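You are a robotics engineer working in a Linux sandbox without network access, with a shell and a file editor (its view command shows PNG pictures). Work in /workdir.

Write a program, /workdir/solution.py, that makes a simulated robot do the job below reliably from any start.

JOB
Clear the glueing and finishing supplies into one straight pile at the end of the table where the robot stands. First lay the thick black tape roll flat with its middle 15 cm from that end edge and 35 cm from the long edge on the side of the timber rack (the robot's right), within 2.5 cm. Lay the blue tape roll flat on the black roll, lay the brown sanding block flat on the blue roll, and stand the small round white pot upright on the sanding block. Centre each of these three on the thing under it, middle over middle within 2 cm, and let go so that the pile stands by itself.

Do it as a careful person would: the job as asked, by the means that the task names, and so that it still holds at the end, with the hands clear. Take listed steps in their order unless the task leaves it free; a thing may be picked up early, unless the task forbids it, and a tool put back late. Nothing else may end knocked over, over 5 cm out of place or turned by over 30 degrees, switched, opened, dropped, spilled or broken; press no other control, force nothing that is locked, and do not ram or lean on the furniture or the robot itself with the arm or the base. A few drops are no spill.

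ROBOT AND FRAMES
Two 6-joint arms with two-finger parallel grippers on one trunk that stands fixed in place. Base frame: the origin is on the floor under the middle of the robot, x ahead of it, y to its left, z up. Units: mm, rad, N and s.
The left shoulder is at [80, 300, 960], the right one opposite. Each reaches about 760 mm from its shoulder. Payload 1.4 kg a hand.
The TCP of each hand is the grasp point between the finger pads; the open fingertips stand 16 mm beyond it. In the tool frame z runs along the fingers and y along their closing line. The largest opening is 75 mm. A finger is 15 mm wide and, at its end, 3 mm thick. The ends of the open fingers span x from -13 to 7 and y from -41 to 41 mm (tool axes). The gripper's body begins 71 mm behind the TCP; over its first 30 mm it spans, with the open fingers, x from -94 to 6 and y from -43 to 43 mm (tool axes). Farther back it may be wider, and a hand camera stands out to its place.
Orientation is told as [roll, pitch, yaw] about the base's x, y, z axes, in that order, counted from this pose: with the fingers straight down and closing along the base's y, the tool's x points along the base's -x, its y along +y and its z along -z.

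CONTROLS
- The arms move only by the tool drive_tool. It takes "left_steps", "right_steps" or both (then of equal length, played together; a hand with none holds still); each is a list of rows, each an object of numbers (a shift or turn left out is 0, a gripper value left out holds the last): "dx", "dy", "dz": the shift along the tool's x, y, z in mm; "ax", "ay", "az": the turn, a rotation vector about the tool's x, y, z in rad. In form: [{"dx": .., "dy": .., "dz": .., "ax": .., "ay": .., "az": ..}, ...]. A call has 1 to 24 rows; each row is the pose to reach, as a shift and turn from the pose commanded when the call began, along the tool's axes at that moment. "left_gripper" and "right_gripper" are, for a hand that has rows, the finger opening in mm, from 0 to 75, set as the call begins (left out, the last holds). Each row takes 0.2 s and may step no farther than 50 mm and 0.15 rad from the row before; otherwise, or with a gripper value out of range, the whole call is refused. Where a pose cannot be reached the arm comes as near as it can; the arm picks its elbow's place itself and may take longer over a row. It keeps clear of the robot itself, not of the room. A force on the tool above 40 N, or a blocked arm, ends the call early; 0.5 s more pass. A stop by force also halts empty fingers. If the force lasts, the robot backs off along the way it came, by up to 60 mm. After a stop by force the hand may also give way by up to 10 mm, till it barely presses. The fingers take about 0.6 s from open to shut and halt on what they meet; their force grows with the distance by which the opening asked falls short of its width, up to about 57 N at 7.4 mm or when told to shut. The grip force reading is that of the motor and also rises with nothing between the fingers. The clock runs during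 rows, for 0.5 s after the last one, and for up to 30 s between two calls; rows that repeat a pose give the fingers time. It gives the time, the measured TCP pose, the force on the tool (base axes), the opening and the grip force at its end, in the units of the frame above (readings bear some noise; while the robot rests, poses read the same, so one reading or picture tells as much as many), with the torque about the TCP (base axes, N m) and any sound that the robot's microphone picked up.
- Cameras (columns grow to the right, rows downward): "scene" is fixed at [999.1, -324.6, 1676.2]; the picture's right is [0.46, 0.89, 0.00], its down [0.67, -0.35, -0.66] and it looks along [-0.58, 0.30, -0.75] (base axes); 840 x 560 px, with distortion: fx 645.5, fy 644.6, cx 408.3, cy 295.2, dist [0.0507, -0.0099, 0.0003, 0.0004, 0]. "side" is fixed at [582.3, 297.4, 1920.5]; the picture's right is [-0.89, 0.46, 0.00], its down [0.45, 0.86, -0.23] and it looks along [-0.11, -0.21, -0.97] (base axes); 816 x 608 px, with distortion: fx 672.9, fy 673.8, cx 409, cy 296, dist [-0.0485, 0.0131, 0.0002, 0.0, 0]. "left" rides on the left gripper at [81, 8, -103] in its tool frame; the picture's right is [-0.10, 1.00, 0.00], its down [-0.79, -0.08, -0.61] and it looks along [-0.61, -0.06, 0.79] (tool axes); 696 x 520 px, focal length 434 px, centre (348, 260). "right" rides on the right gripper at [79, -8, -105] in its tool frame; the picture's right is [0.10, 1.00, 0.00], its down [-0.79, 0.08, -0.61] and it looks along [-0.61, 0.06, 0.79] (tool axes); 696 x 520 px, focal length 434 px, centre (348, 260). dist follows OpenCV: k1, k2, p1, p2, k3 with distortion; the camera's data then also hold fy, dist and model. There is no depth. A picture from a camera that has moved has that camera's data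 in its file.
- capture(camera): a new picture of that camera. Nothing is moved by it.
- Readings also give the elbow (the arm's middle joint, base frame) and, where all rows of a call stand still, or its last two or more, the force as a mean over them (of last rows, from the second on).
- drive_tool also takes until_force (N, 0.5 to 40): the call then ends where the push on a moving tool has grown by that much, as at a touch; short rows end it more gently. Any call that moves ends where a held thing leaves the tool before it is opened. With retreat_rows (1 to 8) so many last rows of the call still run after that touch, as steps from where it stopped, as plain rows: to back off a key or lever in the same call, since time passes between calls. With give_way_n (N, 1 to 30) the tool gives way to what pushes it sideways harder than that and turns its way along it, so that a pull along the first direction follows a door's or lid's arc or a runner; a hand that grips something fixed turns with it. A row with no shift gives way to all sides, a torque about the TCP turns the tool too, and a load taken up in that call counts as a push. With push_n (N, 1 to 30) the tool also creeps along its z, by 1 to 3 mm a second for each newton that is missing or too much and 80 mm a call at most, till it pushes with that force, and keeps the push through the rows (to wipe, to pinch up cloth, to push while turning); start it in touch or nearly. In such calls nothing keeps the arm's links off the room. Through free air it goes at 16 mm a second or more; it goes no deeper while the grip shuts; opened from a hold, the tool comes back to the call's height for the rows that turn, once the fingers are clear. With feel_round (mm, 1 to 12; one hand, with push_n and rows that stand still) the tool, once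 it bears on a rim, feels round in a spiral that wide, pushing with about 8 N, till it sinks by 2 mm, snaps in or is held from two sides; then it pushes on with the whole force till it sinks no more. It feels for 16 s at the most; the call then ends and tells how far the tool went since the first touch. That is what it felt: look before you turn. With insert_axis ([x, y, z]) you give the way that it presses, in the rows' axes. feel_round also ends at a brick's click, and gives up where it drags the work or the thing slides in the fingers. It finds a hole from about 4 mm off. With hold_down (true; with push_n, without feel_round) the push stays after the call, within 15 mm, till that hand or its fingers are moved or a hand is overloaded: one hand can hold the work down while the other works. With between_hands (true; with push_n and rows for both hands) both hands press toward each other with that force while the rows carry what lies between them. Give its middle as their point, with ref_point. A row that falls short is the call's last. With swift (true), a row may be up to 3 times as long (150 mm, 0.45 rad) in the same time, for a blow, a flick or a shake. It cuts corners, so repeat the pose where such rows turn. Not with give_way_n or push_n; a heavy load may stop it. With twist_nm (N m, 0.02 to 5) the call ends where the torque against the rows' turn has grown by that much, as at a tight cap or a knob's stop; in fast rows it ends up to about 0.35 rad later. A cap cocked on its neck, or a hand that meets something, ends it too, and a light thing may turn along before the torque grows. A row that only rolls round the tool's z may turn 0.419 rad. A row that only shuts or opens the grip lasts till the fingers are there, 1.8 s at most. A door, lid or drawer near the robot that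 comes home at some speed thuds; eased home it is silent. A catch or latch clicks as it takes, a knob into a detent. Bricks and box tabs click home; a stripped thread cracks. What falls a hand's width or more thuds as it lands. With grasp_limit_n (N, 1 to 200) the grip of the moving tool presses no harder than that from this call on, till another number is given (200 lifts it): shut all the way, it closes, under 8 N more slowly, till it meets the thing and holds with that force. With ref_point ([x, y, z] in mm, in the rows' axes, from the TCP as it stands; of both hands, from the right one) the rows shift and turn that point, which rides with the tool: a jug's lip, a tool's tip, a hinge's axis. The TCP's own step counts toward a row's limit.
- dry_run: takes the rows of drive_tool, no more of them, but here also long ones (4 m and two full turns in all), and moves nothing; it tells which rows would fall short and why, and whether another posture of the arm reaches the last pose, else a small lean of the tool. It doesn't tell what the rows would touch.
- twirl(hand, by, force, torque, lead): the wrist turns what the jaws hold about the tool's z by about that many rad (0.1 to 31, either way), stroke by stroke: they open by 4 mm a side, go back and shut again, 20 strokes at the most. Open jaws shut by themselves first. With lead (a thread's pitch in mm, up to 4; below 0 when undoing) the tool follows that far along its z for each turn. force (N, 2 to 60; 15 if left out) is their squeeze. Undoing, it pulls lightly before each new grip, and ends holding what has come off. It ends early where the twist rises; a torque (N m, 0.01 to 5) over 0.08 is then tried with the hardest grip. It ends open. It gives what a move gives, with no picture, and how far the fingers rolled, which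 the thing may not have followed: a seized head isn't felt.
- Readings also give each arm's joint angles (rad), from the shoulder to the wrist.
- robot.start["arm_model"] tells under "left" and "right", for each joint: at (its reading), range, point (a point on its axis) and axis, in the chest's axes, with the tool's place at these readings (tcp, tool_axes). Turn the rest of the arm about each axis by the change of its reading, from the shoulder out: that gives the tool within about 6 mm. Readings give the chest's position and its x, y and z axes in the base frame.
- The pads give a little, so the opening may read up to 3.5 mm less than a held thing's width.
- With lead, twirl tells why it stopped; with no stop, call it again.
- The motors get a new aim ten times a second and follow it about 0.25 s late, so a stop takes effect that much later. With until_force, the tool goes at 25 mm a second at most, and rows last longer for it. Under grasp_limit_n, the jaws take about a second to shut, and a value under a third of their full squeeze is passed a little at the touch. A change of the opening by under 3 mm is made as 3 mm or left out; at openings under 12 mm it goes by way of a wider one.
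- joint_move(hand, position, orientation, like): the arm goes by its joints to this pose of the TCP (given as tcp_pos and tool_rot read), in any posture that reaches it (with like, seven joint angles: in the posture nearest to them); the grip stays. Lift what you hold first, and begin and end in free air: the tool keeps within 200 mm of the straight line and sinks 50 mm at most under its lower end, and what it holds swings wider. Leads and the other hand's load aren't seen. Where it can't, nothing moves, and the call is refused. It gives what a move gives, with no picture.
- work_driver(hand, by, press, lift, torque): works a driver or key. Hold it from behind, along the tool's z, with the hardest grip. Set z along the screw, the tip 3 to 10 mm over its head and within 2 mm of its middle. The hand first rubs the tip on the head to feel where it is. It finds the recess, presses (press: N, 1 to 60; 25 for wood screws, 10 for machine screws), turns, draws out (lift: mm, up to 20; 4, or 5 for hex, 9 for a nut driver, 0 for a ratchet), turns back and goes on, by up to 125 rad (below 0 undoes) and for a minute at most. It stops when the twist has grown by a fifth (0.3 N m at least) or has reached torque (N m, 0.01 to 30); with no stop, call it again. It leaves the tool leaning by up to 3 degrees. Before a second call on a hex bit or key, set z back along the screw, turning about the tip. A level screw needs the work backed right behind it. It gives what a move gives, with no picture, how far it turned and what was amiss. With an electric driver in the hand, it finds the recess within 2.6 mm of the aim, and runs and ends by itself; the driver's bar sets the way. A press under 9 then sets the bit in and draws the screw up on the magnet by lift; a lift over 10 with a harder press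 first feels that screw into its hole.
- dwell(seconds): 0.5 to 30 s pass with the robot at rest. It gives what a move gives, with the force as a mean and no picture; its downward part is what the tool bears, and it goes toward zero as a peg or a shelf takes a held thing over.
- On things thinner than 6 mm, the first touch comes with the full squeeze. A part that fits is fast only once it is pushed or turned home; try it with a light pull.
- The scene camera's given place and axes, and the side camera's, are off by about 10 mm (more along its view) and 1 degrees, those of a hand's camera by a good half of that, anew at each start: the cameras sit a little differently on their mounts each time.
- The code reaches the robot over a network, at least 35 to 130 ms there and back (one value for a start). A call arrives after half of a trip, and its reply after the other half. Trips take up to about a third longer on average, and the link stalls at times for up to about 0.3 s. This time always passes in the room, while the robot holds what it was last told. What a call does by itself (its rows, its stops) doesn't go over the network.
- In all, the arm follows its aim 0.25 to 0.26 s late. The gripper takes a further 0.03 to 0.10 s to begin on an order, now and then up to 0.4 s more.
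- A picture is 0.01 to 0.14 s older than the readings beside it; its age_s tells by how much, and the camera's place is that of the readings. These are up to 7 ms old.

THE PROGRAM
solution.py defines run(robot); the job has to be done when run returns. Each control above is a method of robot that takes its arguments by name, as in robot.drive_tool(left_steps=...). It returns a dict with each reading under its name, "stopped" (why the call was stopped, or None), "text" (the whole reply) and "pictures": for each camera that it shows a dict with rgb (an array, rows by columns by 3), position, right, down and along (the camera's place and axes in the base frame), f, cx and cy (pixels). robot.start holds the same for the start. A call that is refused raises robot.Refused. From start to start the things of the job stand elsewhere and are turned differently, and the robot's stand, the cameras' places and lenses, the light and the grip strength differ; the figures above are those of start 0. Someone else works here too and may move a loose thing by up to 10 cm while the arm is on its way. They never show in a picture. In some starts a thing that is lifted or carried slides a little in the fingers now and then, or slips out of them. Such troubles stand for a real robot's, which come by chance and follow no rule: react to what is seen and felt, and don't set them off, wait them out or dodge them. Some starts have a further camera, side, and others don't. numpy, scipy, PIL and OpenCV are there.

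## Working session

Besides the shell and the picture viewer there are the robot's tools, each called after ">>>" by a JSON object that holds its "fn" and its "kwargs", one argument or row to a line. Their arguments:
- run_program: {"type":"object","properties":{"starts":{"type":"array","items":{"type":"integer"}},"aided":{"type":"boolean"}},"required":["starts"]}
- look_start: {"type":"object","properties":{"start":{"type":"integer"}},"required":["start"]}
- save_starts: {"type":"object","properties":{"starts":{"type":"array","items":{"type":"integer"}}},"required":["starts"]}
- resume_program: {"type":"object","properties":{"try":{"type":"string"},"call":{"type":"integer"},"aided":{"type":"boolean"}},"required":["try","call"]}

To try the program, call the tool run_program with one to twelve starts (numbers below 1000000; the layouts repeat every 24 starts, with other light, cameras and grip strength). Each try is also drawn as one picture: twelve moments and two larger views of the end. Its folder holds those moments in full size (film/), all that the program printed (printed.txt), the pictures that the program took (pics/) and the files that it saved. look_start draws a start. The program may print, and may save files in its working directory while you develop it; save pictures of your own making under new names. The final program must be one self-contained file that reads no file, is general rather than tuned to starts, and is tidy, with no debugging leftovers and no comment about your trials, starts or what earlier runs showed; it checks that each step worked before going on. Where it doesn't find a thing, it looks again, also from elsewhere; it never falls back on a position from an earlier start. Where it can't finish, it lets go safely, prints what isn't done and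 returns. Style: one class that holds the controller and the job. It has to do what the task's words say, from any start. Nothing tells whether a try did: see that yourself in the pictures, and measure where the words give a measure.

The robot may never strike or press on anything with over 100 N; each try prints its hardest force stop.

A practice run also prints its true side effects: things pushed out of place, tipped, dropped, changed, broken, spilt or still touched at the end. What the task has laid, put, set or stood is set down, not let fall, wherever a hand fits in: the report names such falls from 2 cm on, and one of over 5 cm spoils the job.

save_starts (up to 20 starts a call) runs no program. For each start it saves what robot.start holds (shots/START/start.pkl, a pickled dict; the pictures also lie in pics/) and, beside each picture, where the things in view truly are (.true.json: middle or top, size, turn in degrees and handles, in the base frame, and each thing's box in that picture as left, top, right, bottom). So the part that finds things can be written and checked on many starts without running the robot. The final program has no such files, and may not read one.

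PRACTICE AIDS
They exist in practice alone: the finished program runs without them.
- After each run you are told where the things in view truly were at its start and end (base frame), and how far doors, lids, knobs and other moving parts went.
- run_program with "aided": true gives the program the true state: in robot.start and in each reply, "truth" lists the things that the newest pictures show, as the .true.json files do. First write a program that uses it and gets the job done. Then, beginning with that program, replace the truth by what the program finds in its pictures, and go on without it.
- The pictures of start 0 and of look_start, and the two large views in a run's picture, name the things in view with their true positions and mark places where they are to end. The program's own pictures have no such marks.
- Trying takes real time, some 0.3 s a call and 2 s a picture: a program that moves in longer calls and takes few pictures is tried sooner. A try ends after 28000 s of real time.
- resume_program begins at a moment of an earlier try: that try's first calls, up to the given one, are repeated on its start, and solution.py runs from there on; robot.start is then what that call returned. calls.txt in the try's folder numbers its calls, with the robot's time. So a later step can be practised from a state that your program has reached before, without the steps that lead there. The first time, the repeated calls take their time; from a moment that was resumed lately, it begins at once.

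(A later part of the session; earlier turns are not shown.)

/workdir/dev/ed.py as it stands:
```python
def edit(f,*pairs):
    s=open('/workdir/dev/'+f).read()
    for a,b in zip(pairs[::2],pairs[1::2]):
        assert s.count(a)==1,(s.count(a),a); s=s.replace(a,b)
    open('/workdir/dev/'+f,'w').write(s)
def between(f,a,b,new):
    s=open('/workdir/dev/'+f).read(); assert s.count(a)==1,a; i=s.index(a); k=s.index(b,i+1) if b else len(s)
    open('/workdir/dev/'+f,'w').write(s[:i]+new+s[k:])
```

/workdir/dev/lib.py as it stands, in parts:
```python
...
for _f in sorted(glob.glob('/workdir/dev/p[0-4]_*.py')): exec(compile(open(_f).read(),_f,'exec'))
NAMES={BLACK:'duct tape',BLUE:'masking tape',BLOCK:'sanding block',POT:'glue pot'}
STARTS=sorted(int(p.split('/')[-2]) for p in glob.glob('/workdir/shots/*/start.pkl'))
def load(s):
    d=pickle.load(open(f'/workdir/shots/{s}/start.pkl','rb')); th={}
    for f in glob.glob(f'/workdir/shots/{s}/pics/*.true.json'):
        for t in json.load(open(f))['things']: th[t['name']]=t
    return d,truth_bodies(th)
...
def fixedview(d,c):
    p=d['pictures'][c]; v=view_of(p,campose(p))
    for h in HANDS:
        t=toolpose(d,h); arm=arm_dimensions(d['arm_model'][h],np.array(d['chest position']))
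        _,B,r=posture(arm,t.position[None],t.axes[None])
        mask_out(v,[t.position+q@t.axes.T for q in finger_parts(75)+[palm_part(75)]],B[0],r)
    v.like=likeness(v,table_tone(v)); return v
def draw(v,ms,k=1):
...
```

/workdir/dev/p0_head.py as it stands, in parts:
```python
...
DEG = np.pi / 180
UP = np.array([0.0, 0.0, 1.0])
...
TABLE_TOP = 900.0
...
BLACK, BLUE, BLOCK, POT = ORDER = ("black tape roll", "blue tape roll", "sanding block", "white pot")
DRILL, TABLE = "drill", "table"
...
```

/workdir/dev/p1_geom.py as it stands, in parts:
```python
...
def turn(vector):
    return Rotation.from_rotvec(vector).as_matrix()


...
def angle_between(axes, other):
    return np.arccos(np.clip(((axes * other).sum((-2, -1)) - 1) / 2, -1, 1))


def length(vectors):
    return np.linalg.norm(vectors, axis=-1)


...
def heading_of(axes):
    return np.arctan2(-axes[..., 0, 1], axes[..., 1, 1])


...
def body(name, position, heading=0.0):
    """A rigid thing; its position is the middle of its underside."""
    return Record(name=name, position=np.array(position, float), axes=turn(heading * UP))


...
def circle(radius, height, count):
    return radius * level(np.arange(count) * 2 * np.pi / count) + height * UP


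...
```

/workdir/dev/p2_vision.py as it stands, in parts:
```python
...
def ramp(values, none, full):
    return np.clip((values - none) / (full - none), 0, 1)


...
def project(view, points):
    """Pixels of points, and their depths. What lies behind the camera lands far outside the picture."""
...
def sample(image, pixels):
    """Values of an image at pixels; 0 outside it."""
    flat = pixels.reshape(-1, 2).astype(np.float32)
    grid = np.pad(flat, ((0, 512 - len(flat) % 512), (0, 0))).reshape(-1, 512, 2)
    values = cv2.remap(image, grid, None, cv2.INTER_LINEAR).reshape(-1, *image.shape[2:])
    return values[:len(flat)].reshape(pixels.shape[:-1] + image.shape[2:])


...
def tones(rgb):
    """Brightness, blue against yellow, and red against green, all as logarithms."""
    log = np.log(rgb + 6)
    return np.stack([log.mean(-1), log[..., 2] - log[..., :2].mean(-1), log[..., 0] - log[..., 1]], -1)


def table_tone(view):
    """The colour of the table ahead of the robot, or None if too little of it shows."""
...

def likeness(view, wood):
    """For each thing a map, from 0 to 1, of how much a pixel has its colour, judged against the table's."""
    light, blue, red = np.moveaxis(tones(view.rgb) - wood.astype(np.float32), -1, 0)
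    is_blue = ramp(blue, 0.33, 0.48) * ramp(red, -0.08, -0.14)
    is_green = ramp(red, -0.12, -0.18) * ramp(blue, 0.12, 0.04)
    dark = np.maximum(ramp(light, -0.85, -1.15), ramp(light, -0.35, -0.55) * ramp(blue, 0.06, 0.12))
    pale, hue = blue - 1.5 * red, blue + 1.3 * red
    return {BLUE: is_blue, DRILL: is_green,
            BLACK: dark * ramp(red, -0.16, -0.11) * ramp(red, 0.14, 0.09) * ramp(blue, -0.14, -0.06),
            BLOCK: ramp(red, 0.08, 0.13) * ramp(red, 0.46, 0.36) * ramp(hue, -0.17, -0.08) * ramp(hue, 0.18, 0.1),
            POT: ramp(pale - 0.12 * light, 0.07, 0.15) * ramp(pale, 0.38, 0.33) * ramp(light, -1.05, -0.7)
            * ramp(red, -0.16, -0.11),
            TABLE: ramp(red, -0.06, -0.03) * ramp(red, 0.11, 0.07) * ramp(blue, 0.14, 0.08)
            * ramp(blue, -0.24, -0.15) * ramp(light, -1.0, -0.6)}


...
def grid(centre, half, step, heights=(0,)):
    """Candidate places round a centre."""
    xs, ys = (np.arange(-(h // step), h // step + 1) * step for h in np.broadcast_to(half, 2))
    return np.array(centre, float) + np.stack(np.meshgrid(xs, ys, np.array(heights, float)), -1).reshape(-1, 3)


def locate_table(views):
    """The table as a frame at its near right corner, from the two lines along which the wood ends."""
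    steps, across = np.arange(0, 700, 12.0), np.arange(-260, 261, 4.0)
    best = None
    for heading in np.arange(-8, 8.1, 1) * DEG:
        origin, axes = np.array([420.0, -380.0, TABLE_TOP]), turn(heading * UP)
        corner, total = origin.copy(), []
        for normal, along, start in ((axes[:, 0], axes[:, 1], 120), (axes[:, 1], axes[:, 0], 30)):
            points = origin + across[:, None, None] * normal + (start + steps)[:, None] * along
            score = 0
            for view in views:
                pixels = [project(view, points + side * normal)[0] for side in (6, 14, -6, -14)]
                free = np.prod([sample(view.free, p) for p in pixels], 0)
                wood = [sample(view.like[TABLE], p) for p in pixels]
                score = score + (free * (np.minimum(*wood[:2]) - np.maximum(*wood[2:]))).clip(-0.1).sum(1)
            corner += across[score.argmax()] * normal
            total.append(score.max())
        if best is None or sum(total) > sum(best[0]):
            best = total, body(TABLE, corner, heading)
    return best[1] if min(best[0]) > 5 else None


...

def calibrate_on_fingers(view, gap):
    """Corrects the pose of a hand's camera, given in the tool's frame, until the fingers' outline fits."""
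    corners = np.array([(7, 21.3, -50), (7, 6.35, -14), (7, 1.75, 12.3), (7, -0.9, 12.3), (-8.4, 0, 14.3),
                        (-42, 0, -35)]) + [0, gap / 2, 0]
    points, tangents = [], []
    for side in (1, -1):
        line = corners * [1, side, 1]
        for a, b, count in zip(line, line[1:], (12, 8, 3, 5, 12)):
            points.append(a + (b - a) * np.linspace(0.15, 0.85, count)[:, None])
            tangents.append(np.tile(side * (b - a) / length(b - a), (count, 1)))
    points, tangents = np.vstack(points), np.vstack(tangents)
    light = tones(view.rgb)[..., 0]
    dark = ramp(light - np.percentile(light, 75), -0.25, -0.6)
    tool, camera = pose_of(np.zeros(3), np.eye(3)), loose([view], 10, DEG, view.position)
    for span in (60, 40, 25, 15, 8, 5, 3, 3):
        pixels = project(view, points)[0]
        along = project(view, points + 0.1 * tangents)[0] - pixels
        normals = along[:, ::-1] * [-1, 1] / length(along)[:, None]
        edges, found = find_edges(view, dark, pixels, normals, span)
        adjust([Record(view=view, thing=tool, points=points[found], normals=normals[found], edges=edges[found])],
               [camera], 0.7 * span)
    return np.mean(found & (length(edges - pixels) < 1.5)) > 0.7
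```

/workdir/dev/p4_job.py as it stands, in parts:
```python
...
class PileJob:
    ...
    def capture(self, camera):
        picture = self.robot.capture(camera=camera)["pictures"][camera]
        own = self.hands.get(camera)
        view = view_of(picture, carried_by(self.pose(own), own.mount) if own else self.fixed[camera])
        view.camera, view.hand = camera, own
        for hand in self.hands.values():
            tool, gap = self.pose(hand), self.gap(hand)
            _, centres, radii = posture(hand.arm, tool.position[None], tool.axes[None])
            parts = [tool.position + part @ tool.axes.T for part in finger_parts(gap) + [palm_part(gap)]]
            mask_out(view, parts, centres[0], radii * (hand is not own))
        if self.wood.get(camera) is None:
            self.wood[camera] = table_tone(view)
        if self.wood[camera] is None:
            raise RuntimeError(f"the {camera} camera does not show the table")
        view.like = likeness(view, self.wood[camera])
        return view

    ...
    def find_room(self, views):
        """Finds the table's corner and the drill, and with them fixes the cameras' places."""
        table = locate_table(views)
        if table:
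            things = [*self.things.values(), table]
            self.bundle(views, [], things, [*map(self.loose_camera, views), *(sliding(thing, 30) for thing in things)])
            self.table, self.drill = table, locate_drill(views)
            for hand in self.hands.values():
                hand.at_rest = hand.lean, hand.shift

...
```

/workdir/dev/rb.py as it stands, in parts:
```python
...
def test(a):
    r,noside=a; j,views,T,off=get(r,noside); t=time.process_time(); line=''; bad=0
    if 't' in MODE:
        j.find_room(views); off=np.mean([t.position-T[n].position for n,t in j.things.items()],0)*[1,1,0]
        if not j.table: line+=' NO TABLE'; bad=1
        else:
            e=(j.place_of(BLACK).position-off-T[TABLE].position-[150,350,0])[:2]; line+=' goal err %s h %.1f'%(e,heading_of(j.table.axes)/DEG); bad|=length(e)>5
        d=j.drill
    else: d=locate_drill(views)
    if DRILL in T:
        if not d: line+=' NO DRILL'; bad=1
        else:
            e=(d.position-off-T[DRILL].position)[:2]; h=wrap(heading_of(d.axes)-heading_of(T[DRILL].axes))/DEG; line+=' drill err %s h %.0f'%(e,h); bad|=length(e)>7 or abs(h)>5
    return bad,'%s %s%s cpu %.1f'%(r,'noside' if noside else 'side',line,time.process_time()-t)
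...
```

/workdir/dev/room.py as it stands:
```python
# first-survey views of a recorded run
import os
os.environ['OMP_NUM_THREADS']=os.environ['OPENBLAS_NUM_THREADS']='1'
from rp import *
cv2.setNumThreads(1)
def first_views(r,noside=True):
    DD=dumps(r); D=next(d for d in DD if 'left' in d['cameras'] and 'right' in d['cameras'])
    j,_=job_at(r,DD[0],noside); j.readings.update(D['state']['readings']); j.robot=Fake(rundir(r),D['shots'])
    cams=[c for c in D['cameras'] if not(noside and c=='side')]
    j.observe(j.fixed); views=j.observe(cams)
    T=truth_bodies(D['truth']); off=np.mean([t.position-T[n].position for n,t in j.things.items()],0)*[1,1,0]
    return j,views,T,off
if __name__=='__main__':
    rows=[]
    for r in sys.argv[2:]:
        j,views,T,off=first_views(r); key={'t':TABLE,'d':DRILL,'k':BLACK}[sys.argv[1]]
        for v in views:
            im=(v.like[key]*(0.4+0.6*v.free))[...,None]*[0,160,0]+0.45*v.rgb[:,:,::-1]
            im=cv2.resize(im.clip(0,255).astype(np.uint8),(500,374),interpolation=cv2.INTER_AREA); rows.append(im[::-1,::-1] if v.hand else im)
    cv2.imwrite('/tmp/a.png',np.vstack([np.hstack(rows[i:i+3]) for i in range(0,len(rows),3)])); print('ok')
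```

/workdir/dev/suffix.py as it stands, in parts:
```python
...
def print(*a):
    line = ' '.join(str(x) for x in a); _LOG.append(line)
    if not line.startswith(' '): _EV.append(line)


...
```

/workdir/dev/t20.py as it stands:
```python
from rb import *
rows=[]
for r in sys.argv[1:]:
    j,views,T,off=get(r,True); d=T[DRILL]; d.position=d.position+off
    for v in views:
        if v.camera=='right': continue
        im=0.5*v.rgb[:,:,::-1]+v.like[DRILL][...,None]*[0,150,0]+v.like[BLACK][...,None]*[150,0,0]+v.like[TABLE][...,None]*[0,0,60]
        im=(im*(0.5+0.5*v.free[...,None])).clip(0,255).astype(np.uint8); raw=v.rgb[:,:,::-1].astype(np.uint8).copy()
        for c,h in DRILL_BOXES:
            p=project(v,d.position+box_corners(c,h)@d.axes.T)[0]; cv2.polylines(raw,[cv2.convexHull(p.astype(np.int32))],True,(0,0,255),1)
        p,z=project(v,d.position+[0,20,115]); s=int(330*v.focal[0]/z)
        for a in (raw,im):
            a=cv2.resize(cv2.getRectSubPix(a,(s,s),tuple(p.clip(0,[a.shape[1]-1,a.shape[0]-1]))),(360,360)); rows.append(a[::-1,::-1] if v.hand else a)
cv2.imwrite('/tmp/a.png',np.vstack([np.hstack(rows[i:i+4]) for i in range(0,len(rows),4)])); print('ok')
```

View /tmp/a.png

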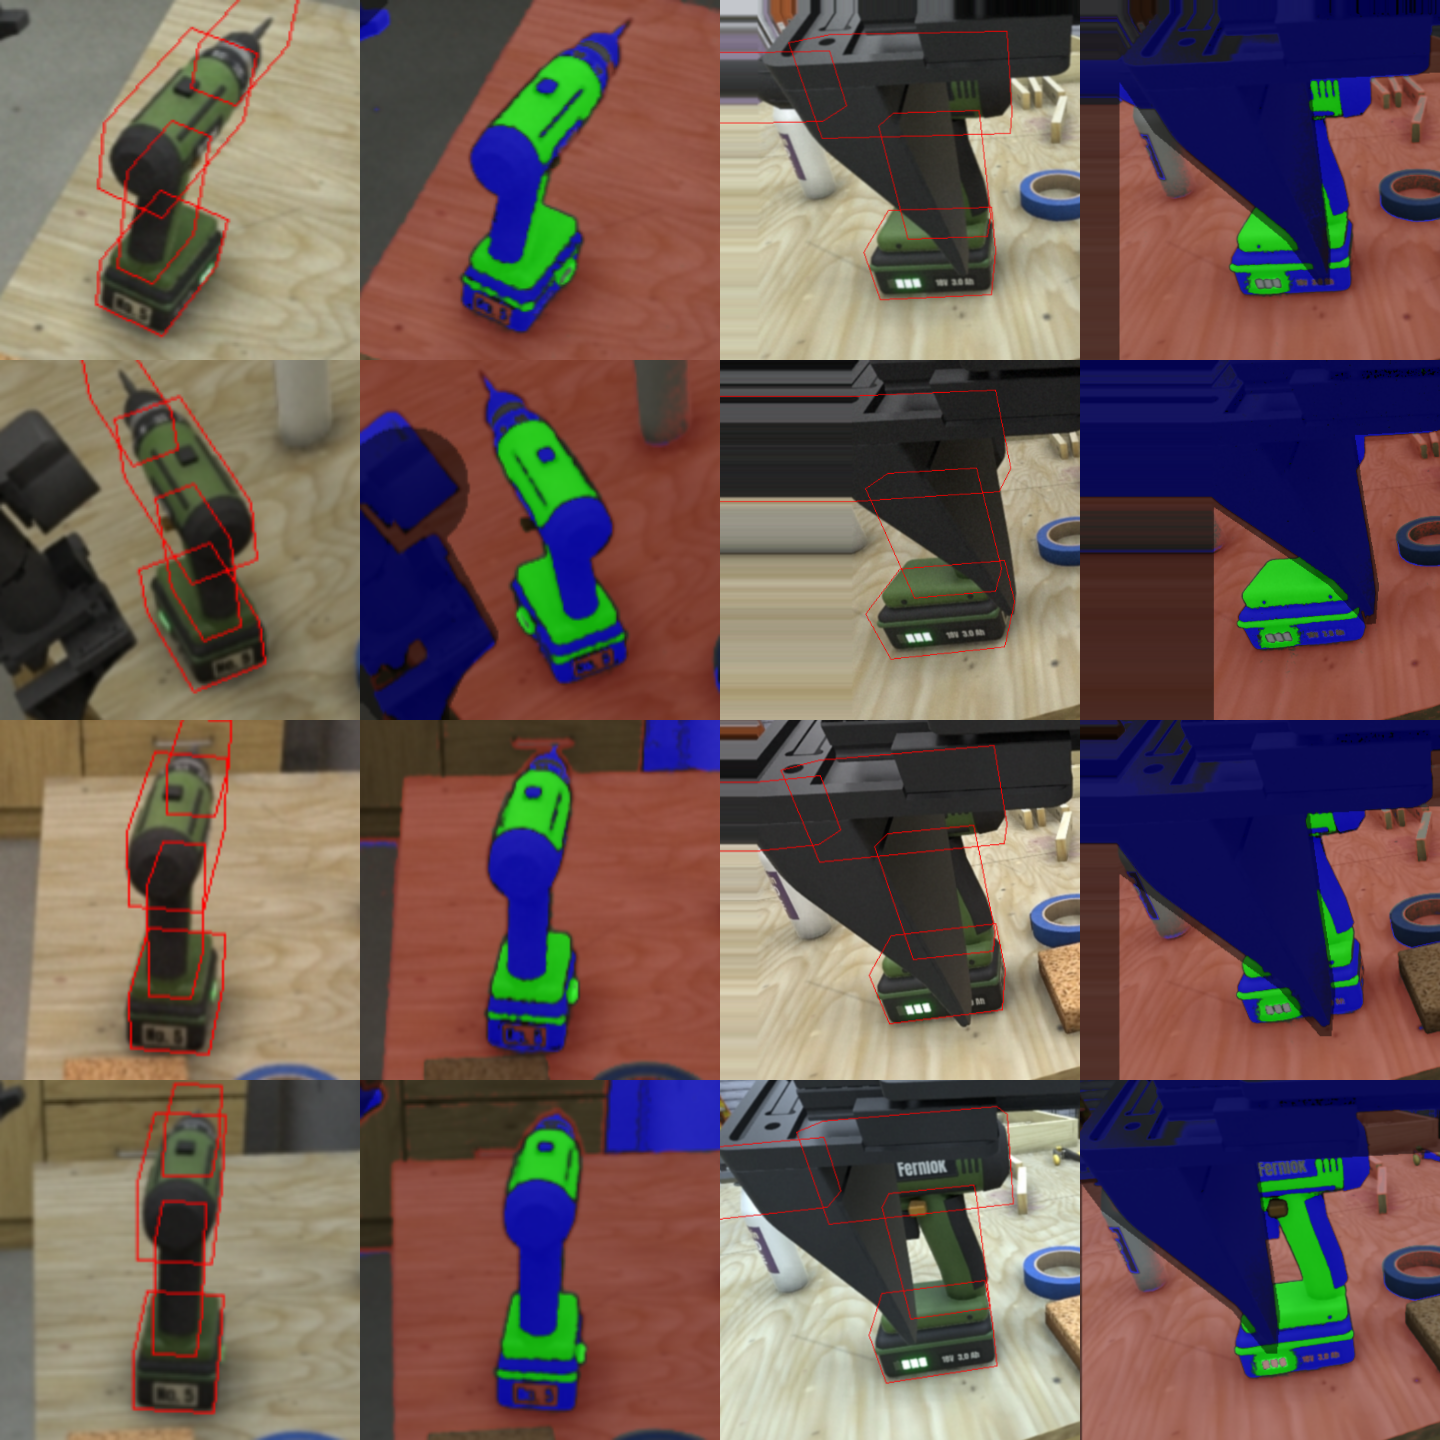

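```bash
cd /workdir/dev && python3 - <<'EOF'
import json,glob
seen=set()
for f in glob.glob('/workdir/shots/[01]/pics/*.true.json'):
    for t in json.load(open(f))['things']:
        if t['name'] not in seen and ('screw' in t['name'] or 'batt' in t['name']): seen.add(t['name']); print({k:v for k,v in t.items() if k not in('box',)})
EOF
```

```text
{'name': 'number 5 battery pack', 'centre': [539.0, 346.0, 925.0], 'size': [112.0, 74.0, 50.0], 'yaw': 80.0, 'tilt': 180, 'foot_top_z': [900.0, 950.0]}
{'name': 'cordless screwdriver', 'centre': [536.0, 329.0, 1039.0], 'size': [127.0, 66.0, 178.0], 'yaw': 80.0, 'tilt': 180, 'foot_top_z': [950.0, 1128.0]}
{'name': 'cordless screwdriver trigger', 'centre': [541.0, 355.0, 1046.0], 'moves': 'slides', 'axis': [-0.17, -0.98, 0.0], 'now': -0.0, 'shut_open': [0.0, 8.0]}
{'name': 'cordless screwdriver direction switch', 'centre': [533.0, 339.0, 1065.0], 'moves': 'slides', 'axis': [-0.98, 0.17, 0.0], 'now': 5.0, 'shut_open': [-5.0, 5.0]}
{'name': 'cordless screwdriver clutch ring', 'centre': [549.0, 400.0, 1098.0], 'moves': 'turns', 'axis': [0.17, 0.98, 0.0], 'pivot': [549.0, 401.0, 1098.0], 'now': 270.0, 'shut_open': [0.0, 270.0]}
{'name': 'cordless screwdriver gear switch', 'centre': [538.0, 338.0, 1130.0], 'moves': 'slides', 'axis': [0.17, 0.98, 0.0], 'now': 0.0, 'shut_open': [0.0, 11.0]}
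{'name': 'cordless screwdriver chuck', 'centre': [555.0, 437.0, 1098.0], 'moves': 'turns', 'axis': [0.17, 0.98, 0.0], 'pivot': [551.0, 414.0, 1098.0], 'now': 0.0, 'shut_open': [0.0, 360.0]}
```

```bash
cd /workdir/dev && cp p2_vision.py old/p2_d.py && python3 - <<'EOF'
from ed import *
between('p2_vision.py','def locate_table(views)','def calibrate_on_fingers','''def locate_table(views, things):
    """The table as a frame at its near right corner, from the two lines round the things at which the wood ends."""
    maps = []
    for view in views:
        light, blue, red = np.moveaxis(tones(view.rgb) - view.wood, -1, 0)
        maps.append(np.dstack([view.free, view.like[TABLE], light - blue + 2 * red]))
    steps, across = np.arange(30, 730, 8.0), np.arange(20, 440, 4.0)
    places = np.array([thing.position for thing in things])
    best = None
    for heading in np.arange(-8, 8.1, 1) * DEG:
        axes = turn(heading * UP)
        corner, total = axes @ [*(places @ axes).min(0)[:2], TABLE_TOP], []
        for normal, along in ((axes[:, 0], axes[:, 1]), (axes[:, 1], axes[:, 0])):
            points = corner - across[:, None, None] * normal + (steps - 30) [:, None] * along
            score = 0
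            for view, image in zip(views, maps):
                free, wood, glow = np.moveaxis([sample(image, project(view, points + side * normal)[0])
                                                for side in (6, 14, -6, -14)], -1, 0)
                duller = np.minimum(ramp(glow[:2].min(0) - glow[2:].max(0), 0, 0.12), ramp(glow[2:].max(0), -0.05, -0.15))
                ends = wood[:2].min(0) * np.maximum(1 - wood[2:].max(0), duller)
                score = score + (free.prod(0) * (ends - 0.1)).sum(1)
            corner = corner - across[score.argmax()] * normal
            total.append(score.max())
            DBG.append((heading, score))
        if best is None or sum(total) > sum(best[0]):
            best = total, body(TABLE, corner, heading)
    return best[1] if min(best[0]) > 5 else None


def locate_drill(views):
    """The pose at which the drill's shape best fits into its green and dark outlines, or None."""
    sections = [(-79, 12), (-70, 26), (-30, 27), (36, 27), (56, 20), (95, 14), (113, 5)]
    points = [(x, radius * np.cos(a), 198 + radius * np.sin(a)) for x, radius in sections for a in np.arange(8) * np.pi / 4]
    points += [(x, y, z) for x in (-51, 0, 51) for y in (-32, 32) for z in (4, 24, 44)]
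    points += [(-26, y, z) for y in (-10, 10) for z in (80, 110)]
    solids = [cv2.morphologyEx(np.maximum(view.like[DRILL], view.like[BLACK]), cv2.MORPH_CLOSE, np.ones((7, 7)))
              for view in views]

    def best_of(places, headings, margin):
        spun = np.array(points, float) @ turn(headings[:, None] * UP).transpose(0, 2, 1)
        covered, shown = 0, 0.1 * len(points)
        for view, solid in zip(views, solids):
            pixels = project(view, places[:, None, None] + spun)[0]
            free = sample(view.free, pixels)
            covered, shown = covered + (free * (sample(solid, pixels) - 0.8)).sum(-1), shown + free.sum(-1)
        score = 0.8 + covered / shown
        place, heading = np.nonzero(score >= score.max() - margin)
        return score.max(), body(DRILL, places[place].mean(0), np.angle(np.exp(1j * headings[heading]).sum()))

    places = grid((620, 60, TABLE_TOP), (260, 560), 8)
    green = sum(sample(view.like[DRILL], project(view, places + height * UP)[0])
                for view in views for height in (50, 183, 198, 213))
    if green.max() < 1:
        return None
    _, rough = best_of(places[np.argsort(-green)[:400]], np.arange(0, 360, 10) * DEG, 0)
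    score, drill = best_of(grid(rough.position, 18, 3), heading_of(rough.axes) + np.arange(-14, 15, 2) * DEG, 0.02)
    DBG.append(score)
    return drill if score > 0.4 else None


''')
edit('p4_job.py','locate_table(views)','locate_table(views, self.things.values())',
'        view.like = likeness(view, self.wood[camera])\n','        view.wood = self.wood[camera]\n        view.like = likeness(view)\n')
edit('p2_vision.py','def likeness(view, wood):','def likeness(view):','tones(view.rgb) - wood.astype(np.float32), -1, 0)\n    is_blue','tones(view.rgb) - view.wood, -1, 0)\n    is_blue')
edit('lib.py','v.like=likeness(v,table_tone(v))','v.wood=table_tone(v); v.like=likeness(v)','NAMES={BLACK','DBG=[]\nNAMES={BLACK')
edit('rb.py',"        d=j.drill\n","""        d=j.drill
        S=[x for x in DBG if isinstance(x,tuple)]; k=max(range(0,len(S),2),key=lambda k:S[k][1].max()+S[k+1][1].max())
        for _,s in S[k:k+2]:
            b=s.argmax(); line+=' [%.0f/%.0f]'%(s[b],s[abs(np.arange(len(s))-b)>4].max()); bad|=s[abs(np.arange(len(s))-b)>4].max()>0.4*s[b] or s[b]<12
""","line=''; bad=0","line=''; bad=0; DBG.clear()","line+=' drill err %s h %.0f'%(e,h)","line+=' drill err %s h %.0f score %.2f'%(e,h,DBG[-1])")
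EOF
timeout 570 python3 rb.py tv
```

```text
007:10 noside goal err [0.4 2. ] h -1.0 [126/-4] [66/9] drill err [6.  0.5] h -0 score 0.95 cpu 1.0
007:10 side goal err [0.3 1.9] h -0.4 [196/-8] [135/12] drill err [ 1.6 -1.5] h -1 score 0.95 cpu 1.3
007:11 noside goal err [-0.   0.2] h 0.3 [159/-3] [53/5] drill err [-0.8  0.6] h 2 score 0.96 cpu 0.9
007:11 side goal err [0.1 0.6] h 0.1 [237/-10] [120/-0] drill err [-0.8  1.2] h 1 score 0.97 cpu 1.3
007:12 noside goal err [-0.2  0.9] h -0.5 [116/-1] [58/11] drill err [3.1 0.9] h 0 score 0.96 cpu 0.9
007:12 side goal err [0. 1.] h -0.3 [184/-5] [105/10] drill err [2.3 1.5] h 1 score 0.95 cpu 1.3
007:13 noside goal err [-0.4  0.7] h 1.0 [172/-1] [20/13] drill err [-6.  -0.6] h 1 score 0.93 cpu 0.9
007:13 side goal err [-0.2  0.8] h 0.3 [250/5] [75/17] drill err [-1.9 -0.6] h 1 score 0.94 cpu 1.2
007:2 noside goal err [-0.1  1. ] h -0.3 [138/-4] [62/11] drill err [1.9 1.6] h 2 score 0.94 cpu 1.0
007:2 side goal err [-0.2  0.7] h 0.1 [190/2] [121/18] drill err [-0.1 -0. ] h 0 score 0.94 cpu 1.2
007:3 noside goal err [0.1 0.4] h 0.3 [118/1] [82/3] drill err [-16.4  -0.1] h 119 score 0.93 cpu 0.9
007:3 side goal err [-0.1  0. ] h 0.2 [176/6] [146/12] drill err [-0.8 -1. ] h -0 score 0.96 cpu 1.2
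007:4 noside goal err [-0.6 -0.3] h -0.2 [69/4] [90/3] drill err [1.9 3.7] h -1 score 0.96 cpu 0.9
007:4 side goal err [-0.6 -0.1] h -0.2 [149/2] [136/3] drill err [1.3 0.5] h 0 score 0.97 cpu 1.1
007:5 noside goal err [0.2 1.6] h -0.4 [126/-6] [69/5] drill err [3.1 1.1] h 1 score 0.96 cpu 0.8
007:5 side goal err [-0.   1.3] h -0.2 [179/-1] [127/11] drill err [1.2 0.3] h 0 score 0.95 cpu 1.2
007:6 noside goal err [-0.3  0.6] h 0.8 [129/-4] [47/11] drill err [-5.4  0.3] h 3 score 0.97 cpu 0.9
007:6 side goal err [-0.2  0.4] h 0.5 [177/-6] [109/10] drill err [-3.   1.1] h 1 score 0.96 cpu 1.2
007:9 noside goal err [-0.3  0.8] h -0.3 [155/-4] [66/9] drill err [1.4 2. ] h 1 score 0.95 cpu 0.8
007:9 side goal err [-0.4  0.7] h -0.2 [234/6] [116/9] drill err [1.9 1.8] h 0 score 0.96 cpu 1.2
008:14 noside goal err [0.3 1.8] h -0.4 [115/-2] [62/7] drill err [3.2 0.4] h 1 score 0.97 cpu 0.9
008:14 side goal err [0.  1.5] h -0.4 [172/1] [125/11] drill err [ 2.2 -0.1] h -1 score 0.97 cpu 1.2
008:15 noside goal err [-0.5  2.8] h 1.2 [157/-3] [91/5] drill err [-37.6   2. ] h 98 score 0.91 cpu 0.9
008:15 side goal err [-0.3  2.3] h 0.5 [215/-4] [140/8] drill err [-3.3 -1.9] h -1 score 0.94 cpu 1.3
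008:16 noside goal err [0.2 1. ] h -0.5 [141/-7] [77/9] drill err [ 2.2 -0.4] h -1 score 0.97 cpu 1.0
008:16 side goal err [0.1 1.5] h -0.2 [218/-12] [134/9] drill err [ 2.3 -0.4] h 0 score 0.97 cpu 1.2
008:17 noside goal err [-0.1  1. ] h 0.4 [149/-2] [37/9] drill err [-2.  -0.7] h 1 score 0.95 cpu 0.8
008:17 side goal err [-0.   0.5] h 0.3 [207/1] [85/11] drill err [-2.3 -0.8] h 1 score 0.95 cpu 1.3
008:18 noside goal err [0.4 0.5] h 0.3 [138/2] [64/7] drill err [-25.9 -12.7] h 102 score 0.92 cpu 1.0
008:18 side goal err [0.4 0.9] h 0.2 [215/5] [109/9] drill err [-2.2 -0.4] h 0 score 0.95 cpu 1.2
008:19 noside goal err [-0.8  0.1] h 0.3 [115/-0] [92/4] drill err [-3.1 -1. ] h 1 score 0.93 cpu 0.9
008:19 side goal err [-0.4  1.1] h -0.1 [194/-3] [157/4] drill err [ 0.3 -1.6] h 0 score 0.95 cpu 1.2
008:20 noside goal err [-0.2  0.9] h -0.0 [155/-1] [48/12] drill err [1.  0.7] h 0 score 0.95 cpu 0.9
008:20 side goal err [-0.3  1. ] h -0.2 [209/1] [103/12] drill err [1.7 1.5] h -1 score 0.96 cpu 1.1
008:21 noside goal err [0.5 1.7] h -0.1 [147/-3] [83/6] drill err [-0.7 -0.8] h -1 score 0.96 cpu 0.8
008:21 side goal err [0.4 1.9] h -0.1 [226/-4] [131/7] drill err [-0.9 -0.8] h -0 score 0.97 cpu 1.3
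008:22 noside goal err [-0.6  1.1] h -1.2 [128/-2] [63/13] drill err [8.2 0.6] h 1 score 0.97 cpu 0.9
008:22 side goal err [-0.6  0.7] h -0.7 [200/-2] [106/13] drill err [4.8 2.1] h 0 score 0.96 cpu 1.2
008:24 noside goal err [0.5 0.8] h -0.6 [144/-7] [84/4] drill err [ 3.2 -0.8] h -0 score 0.96 cpu 0.9
008:24 side goal err [0.1 1. ] h -0.7 [206/-7] [123/5] drill err [ 4.8 -0.8] h -1 score 0.96 cpu 1.3
008:4 noside goal err [-0.7 -0.4] h -0.3 [67/3] [83/2] drill err [2.1 3.2] h -1 score 0.96 cpu 0.9
008:4 side goal err [-0.7 -0.1] h -0.3 [146/1] [137/2] drill err [1.6 0.5] h 0 score 0.97 cpu 1.2
008:6 noside goal err [-0.4  0.6] h 0.8 [129/-4] [47/11] drill err [-5.5  0.6] h 3 score 0.96 cpu 0.9
008:6 side goal err [-0.2  0.4] h 0.4 [176/-6] [110/12] drill err [-2.2  1.5] h 1 score 0.96 cpu 1.3
010:15 noside goal err [-0.5  2.9] h 1.2 [157/-2] [91/6] drill err [-37.2   1.8] h 98 score 0.91 cpu 0.9
010:15 side goal err [-0.3  2.3] h 0.5 [216/-4] [140/8] drill err [-2.8 -2. ] h -1 score 0.95 cpu 1.2
013:48 noside goal err [-0.   0.6] h -0.3 [149/-5] [89/2] drill err [ 1.6 -1.3] h -1 score 0.96 cpu 0.9
013:49 noside goal err [0.4 0.4] h 0.4 [109/5] [93/13] drill err [-2.2 -1.5] h 1 score 0.95 cpu 0.9
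013:50 noside goal err [-0.2  1.4] h -0.0 [135/-3] [66/6] drill err [-0.2 -0.1] h -1 score 0.95 cpu 0.9
013:51 noside goal err [-0.3  0.3] h 0.1 [104/0] [51/8] drill err [0.8 0.9] h 0 score 0.96 cpu 0.9
013:52 noside goal err [0.1 1.2] h -0.1 [108/-1] [65/3] drill err [1.  1.6] h 1 score 0.96 cpu 0.8
013:53 noside goal err [-0.7 -0.1] h -0.2 [144/-4] [42/8] drill err [0.9 0.1] h 2 score 0.94 cpu 0.9
013:54 noside goal err [0.5 0.9] h -1.1 [108/10] [89/16] drill err [ 6.8 -1.5] h -1 score 0.95 cpu 0.9
013:56 noside goal err [0.3 1.8] h -1.0 [118/0] [62/2] drill err [351.1 -51.4] h -58 score 0.95 cpu 0.8
013:57 noside goal err [0.  0.4] h -0.7 [134/2] [73/10] drill err [4.7 0.4] h -1 score 0.96 cpu 0.9
013:58 noside goal err [-0.5  1.4] h 0.3 [132/5] [62/10] drill err [-2.3  0.7] h 0 score 0.96 cpu 0.9
013:59 noside goal err [-0.3 -0.2] h -0.1 [160/0] [50/10] drill err [0.7 1. ] h 0 score 0.96 cpu 0.9
013:60 noside goal err [-0.   2.1] h -0.1 [113/-2] [35/15] drill err [ 1.4 -0.3] h 0 score 0.95 cpu 0.8
8 bad of 58
```

```bash
cd /workdir/dev && python3 t20.py 007:3 008:15 008:18 013:56
```

```text
ok
```

View /tmp/a.png

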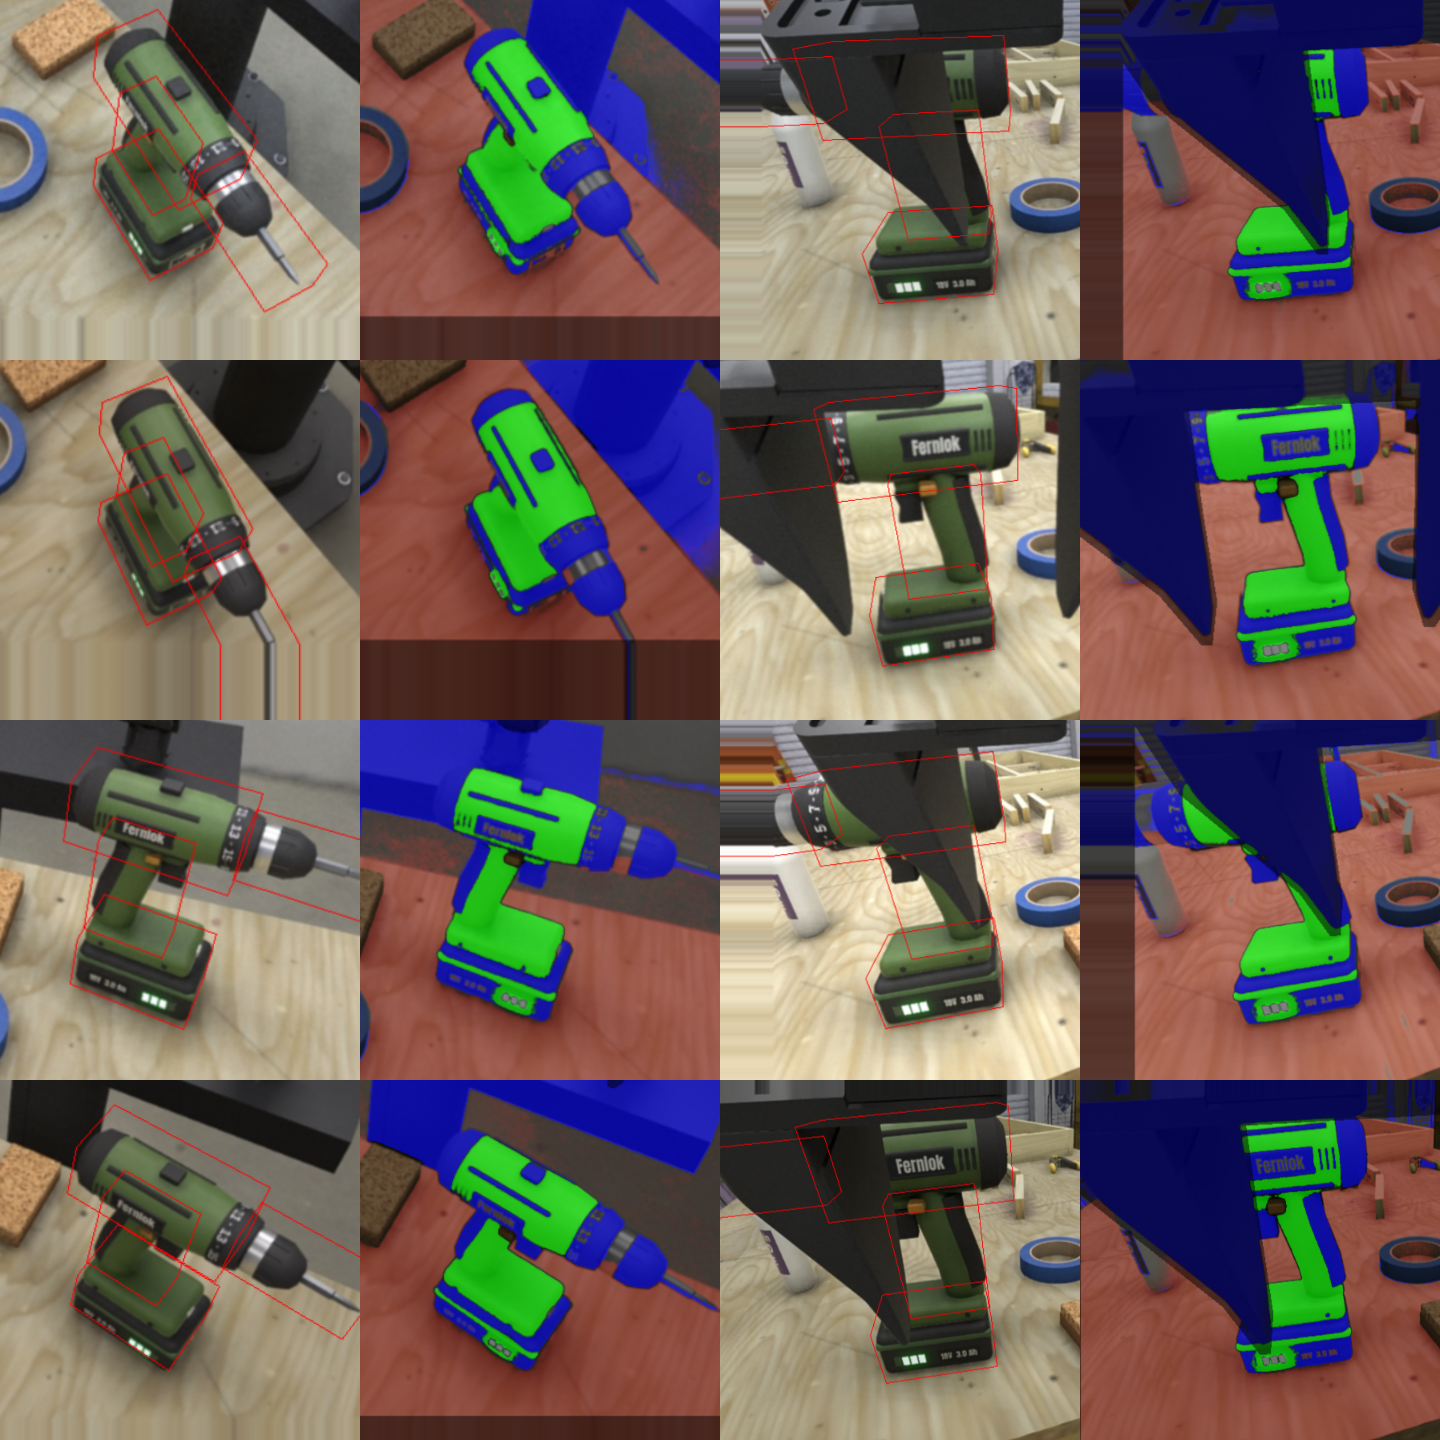

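```bash
cd /workdir/dev && python3 - <<'EOF'
from ed import *
between('p2_vision.py','def locate_drill(views)','def calibrate_on_fingers','''def drill_surface():
    """Points on the drill, the normals there, and which of the points are green."""
    sections = [(-79, 12), (-70, 26), (-48, 27), (-22, 27), (12, 27), (36, 27), (56, 22), (97, 14), (113, 5)]
    ring = circle(1, 0, 8)[:, ::-1]
    surface = [((x, 0, 198) + radius * way, way, -60 < x < 45) for x, radius in sections for way in ring]
    for x in (-51, 0, 51):
        for side in (-1, 1):
            surface += [((x, 32 * side, z), (0, side, 0), False) for z in (4, 18, 38)]
            surface += [((0.8 * x, 25 * side, 56), UP, True), ((-24, 10 * side, 95 + x / 3), (0, side, 0), True)]
    return [np.array(column) for column in zip(*surface)]


def locate_drill(views):
    """The pose at which the drill best fills its outlines and shows its colours, or None."""
    points, normals, is_green = drill_surface()
    maps = [np.dstack([view.free, cv2.morphologyEx(np.maximum(view.like[DRILL], view.like[BLACK]), cv2.MORPH_CLOSE,
                                                   np.ones((7, 7))), view.like[DRILL]]) for view in views]

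    def best_of(places, headings, margin):
        spins = turn(headings[:, None] * UP).transpose(0, 2, 1)
        placed = places[:, None, None] + points @ spins
        total, count = 0, 0.2 * len(points)
        for view, image in zip(views, maps):
            free, solid, green = np.moveaxis(sample(image, project(view, placed)[0]), -1, 0)
            eye = view.position - placed
            facing = free * ramp((eye * (normals @ spins)).sum(-1) / length(eye), 0, 0.4)
            total = total + (free * (solid - 0.8) + facing * (np.where(is_green, green, solid - green) - 0.6)).sum(-1)
            count = count + free.sum(-1)
        score = total / count
        place, heading = np.nonzero(score >= score.max() - margin)
        return score.max(), body(DRILL, places[place].mean(0), np.angle(np.exp(1j * headings[heading]).sum()))

    places = grid((620, 60, TABLE_TOP), (260, 560), 8)
    green = sum(sample(view.like[DRILL], project(view, places + height * UP)[0])
                for view in views for height in (50, 183, 198, 213))
    places, fits = places[np.argsort(-green)[:400]], []
    for sector in np.arange(0, 360, 10).reshape(4, -1) * DEG:
        rough = best_of(places, sector, 0)[1]
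        fits.append(best_of(grid(rough.position, 15, 3), heading_of(rough.axes) + np.arange(-12, 13, 2) * DEG, 0.02))
    score, drill = max(fits, key=lambda scored: scored[0])
    DBG.append(score); DBG.append(max(s for s, d in fits if angle_between(d.axes, drill.axes) > 0.4))
    return drill if score > 0 else None


''')
edit('rb.py',"score %.2f'%(e,h,DBG[-1])","score %.2f/%.2f'%(e,h,*DBG[-2:])")
EOF
timeout 570 python3 rb.py v | cut -c1-100
```

```text
007:10 noside drill err [7.  0.2] h 0 score 0.27/0.04 cpu 1.0
007:10 side drill err [ 2.7 -1.6] h 0 score 0.26/0.02 cpu 1.4
007:11 noside drill err [-0.4  1.6] h 2 score 0.24/0.08 cpu 1.0
007:11 side drill err [-0.4  0.9] h 1 score 0.25/0.02 cpu 1.4
007:12 noside drill err [5.6 3. ] h 1 score 0.22/0.04 cpu 1.0
007:12 side drill err [3.  1.2] h 1 score 0.23/-0.00 cpu 1.4
007:13 noside drill err [-6.5  1.1] h 2 score 0.19/0.14 cpu 1.0
007:13 side drill err [-2.  1.] h 0 score 0.20/0.09 cpu 1.4
007:2 noside drill err [0.8 0.6] h 1 score 0.26/-0.01 cpu 1.1
007:2 side drill err [-0.6  0.4] h 0 score 0.26/-0.04 cpu 1.3
007:3 noside drill err [-0.9 -0.8] h 1 score 0.29/0.15 cpu 1.0
007:3 side drill err [-0.5 -0.1] h 0 score 0.31/0.07 cpu 1.3
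007:4 noside drill err [3.  2.2] h -1 score 0.23/0.05 cpu 0.9
007:4 side drill err [1.7 0.5] h -0 score 0.24/0.09 cpu 1.3
007:5 noside drill err [2.7 1. ] h 2 score 0.27/0.07 cpu 1.0
007:5 side drill err [1.  0.4] h 1 score 0.27/0.01 cpu 1.3
007:6 noside drill err [-3.9  1. ] h 3 score 0.25/0.06 cpu 1.0
007:6 side drill err [-2.9  2.3] h 0 score 0.27/0.00 cpu 1.2
007:9 noside drill err [0.8 1.7] h 2 score 0.27/0.02 cpu 0.9
007:9 side drill err [0.3 1.6] h 1 score 0.26/0.01 cpu 1.4
008:14 noside drill err [ 3.9 -0.2] h 2 score 0.28/0.07 cpu 1.0
008:14 side drill err [ 3.2 -0.4] h -0 score 0.28/-0.03 cpu 1.3
008:15 noside drill err [-5.1 -4. ] h 1 score 0.24/0.07 cpu 1.0
008:15 side drill err [-1.9 -1.9] h -1 score 0.26/-0.02 cpu 1.3
008:16 noside drill err [3.7 0. ] h -1 score 0.28/0.11 cpu 0.9
008:16 side drill err [ 1.9 -0.2] h -1 score 0.27/0.03 cpu 1.3
008:17 noside drill err [-0.9 -0.1] h 3 score 0.24/0.06 cpu 0.9
008:17 side drill err [-1.1  0.1] h 1 score 0.25/-0.00 cpu 1.4
008:18 noside drill err [-3.8 -0.1] h 1 score 0.27/0.13 cpu 0.9
008:18 side drill err [-2.2 -0.8] h 1 score 0.28/0.03 cpu 1.4
008:19 noside drill err [-1.7 -0.3] h 1 score 0.25/-0.06 cpu 1.0
008:19 side drill err [-0.3 -1.9] h -1 score 0.25/-0.02 cpu 1.3
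008:20 noside drill err [1.8 0.7] h 1 score 0.22/0.13 cpu 1.0
008:20 side drill err [2.  0.8] h 0 score 0.24/0.06 cpu 1.4
008:21 noside drill err [ 0.7 -0.5] h 1 score 0.28/0.14 cpu 0.9
008:21 side drill err [-0.3 -0.5] h 1 score 0.28/0.09 cpu 1.4
008:22 noside drill err [8.4 0.9] h 1 score 0.26/0.04 cpu 1.0
008:22 side drill err [5.7 1.7] h 0 score 0.26/0.02 cpu 1.4
008:24 noside drill err [ 3.4 -1. ] h -1 score 0.26/0.15 cpu 1.0
008:24 side drill err [ 5.  -0.5] h -1 score 0.27/0.03 cpu 1.3
008:4 noside drill err [3.5 1.7] h -1 score 0.24/0.06 cpu 1.0
008:4 side drill err [2.2 0.9] h -1 score 0.25/0.09 cpu 1.4
008:6 noside drill err [-4.2  1. ] h 2 score 0.25/0.05 cpu 1.0
008:6 side drill err [-2.8  2.3] h 0 score 0.26/-0.01 cpu 1.4
010:15 noside drill err [-5.1 -3.9] h 1 score 0.24/0.08 cpu 1.0
010:15 side drill err [-1.9 -2. ] h -1 score 0.26/-0.02 cpu 1.7
013:48 noside drill err [ 1.  -2.3] h -1 score 0.24/-0.01 cpu 1.0
013:49 noside drill err [-3.1 -2. ] h 1 score 0.27/0.05 cpu 1.0
013:50 noside drill err [-0.4 -0.7] h 2 score 0.25/0.03 cpu 1.1
013:51 noside drill err [ 0.6 -0.1] h 1 score 0.23/0.05 cpu 1.0
013:52 noside drill err [-0. -0.] h 2 score 0.27/0.03 cpu 1.0
013:53 noside drill err [1.8 1.5] h 2 score 0.21/-0.00 cpu 1.0
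013:54 noside drill err [6.4 0.3] h -1 score 0.24/0.03 cpu 1.0
013:56 noside drill err [ 5.4 -1.6] h -0 score 0.29/0.15 cpu 1.0
013:57 noside drill err [ 3.4 -1.1] h -1 score 0.26/0.06 cpu 0.9
013:58 noside drill err [-0.9  0.5] h 2 score 0.27/0.04 cpu 1.0
013:59 noside drill err [3.1 3. ] h 2 score 0.25/0.04 cpu 1.0
013:60 noside drill err [ 2.5 -0.6] h 1 score 0.24/0.06 cpu 1.0
2 bad of 58
```

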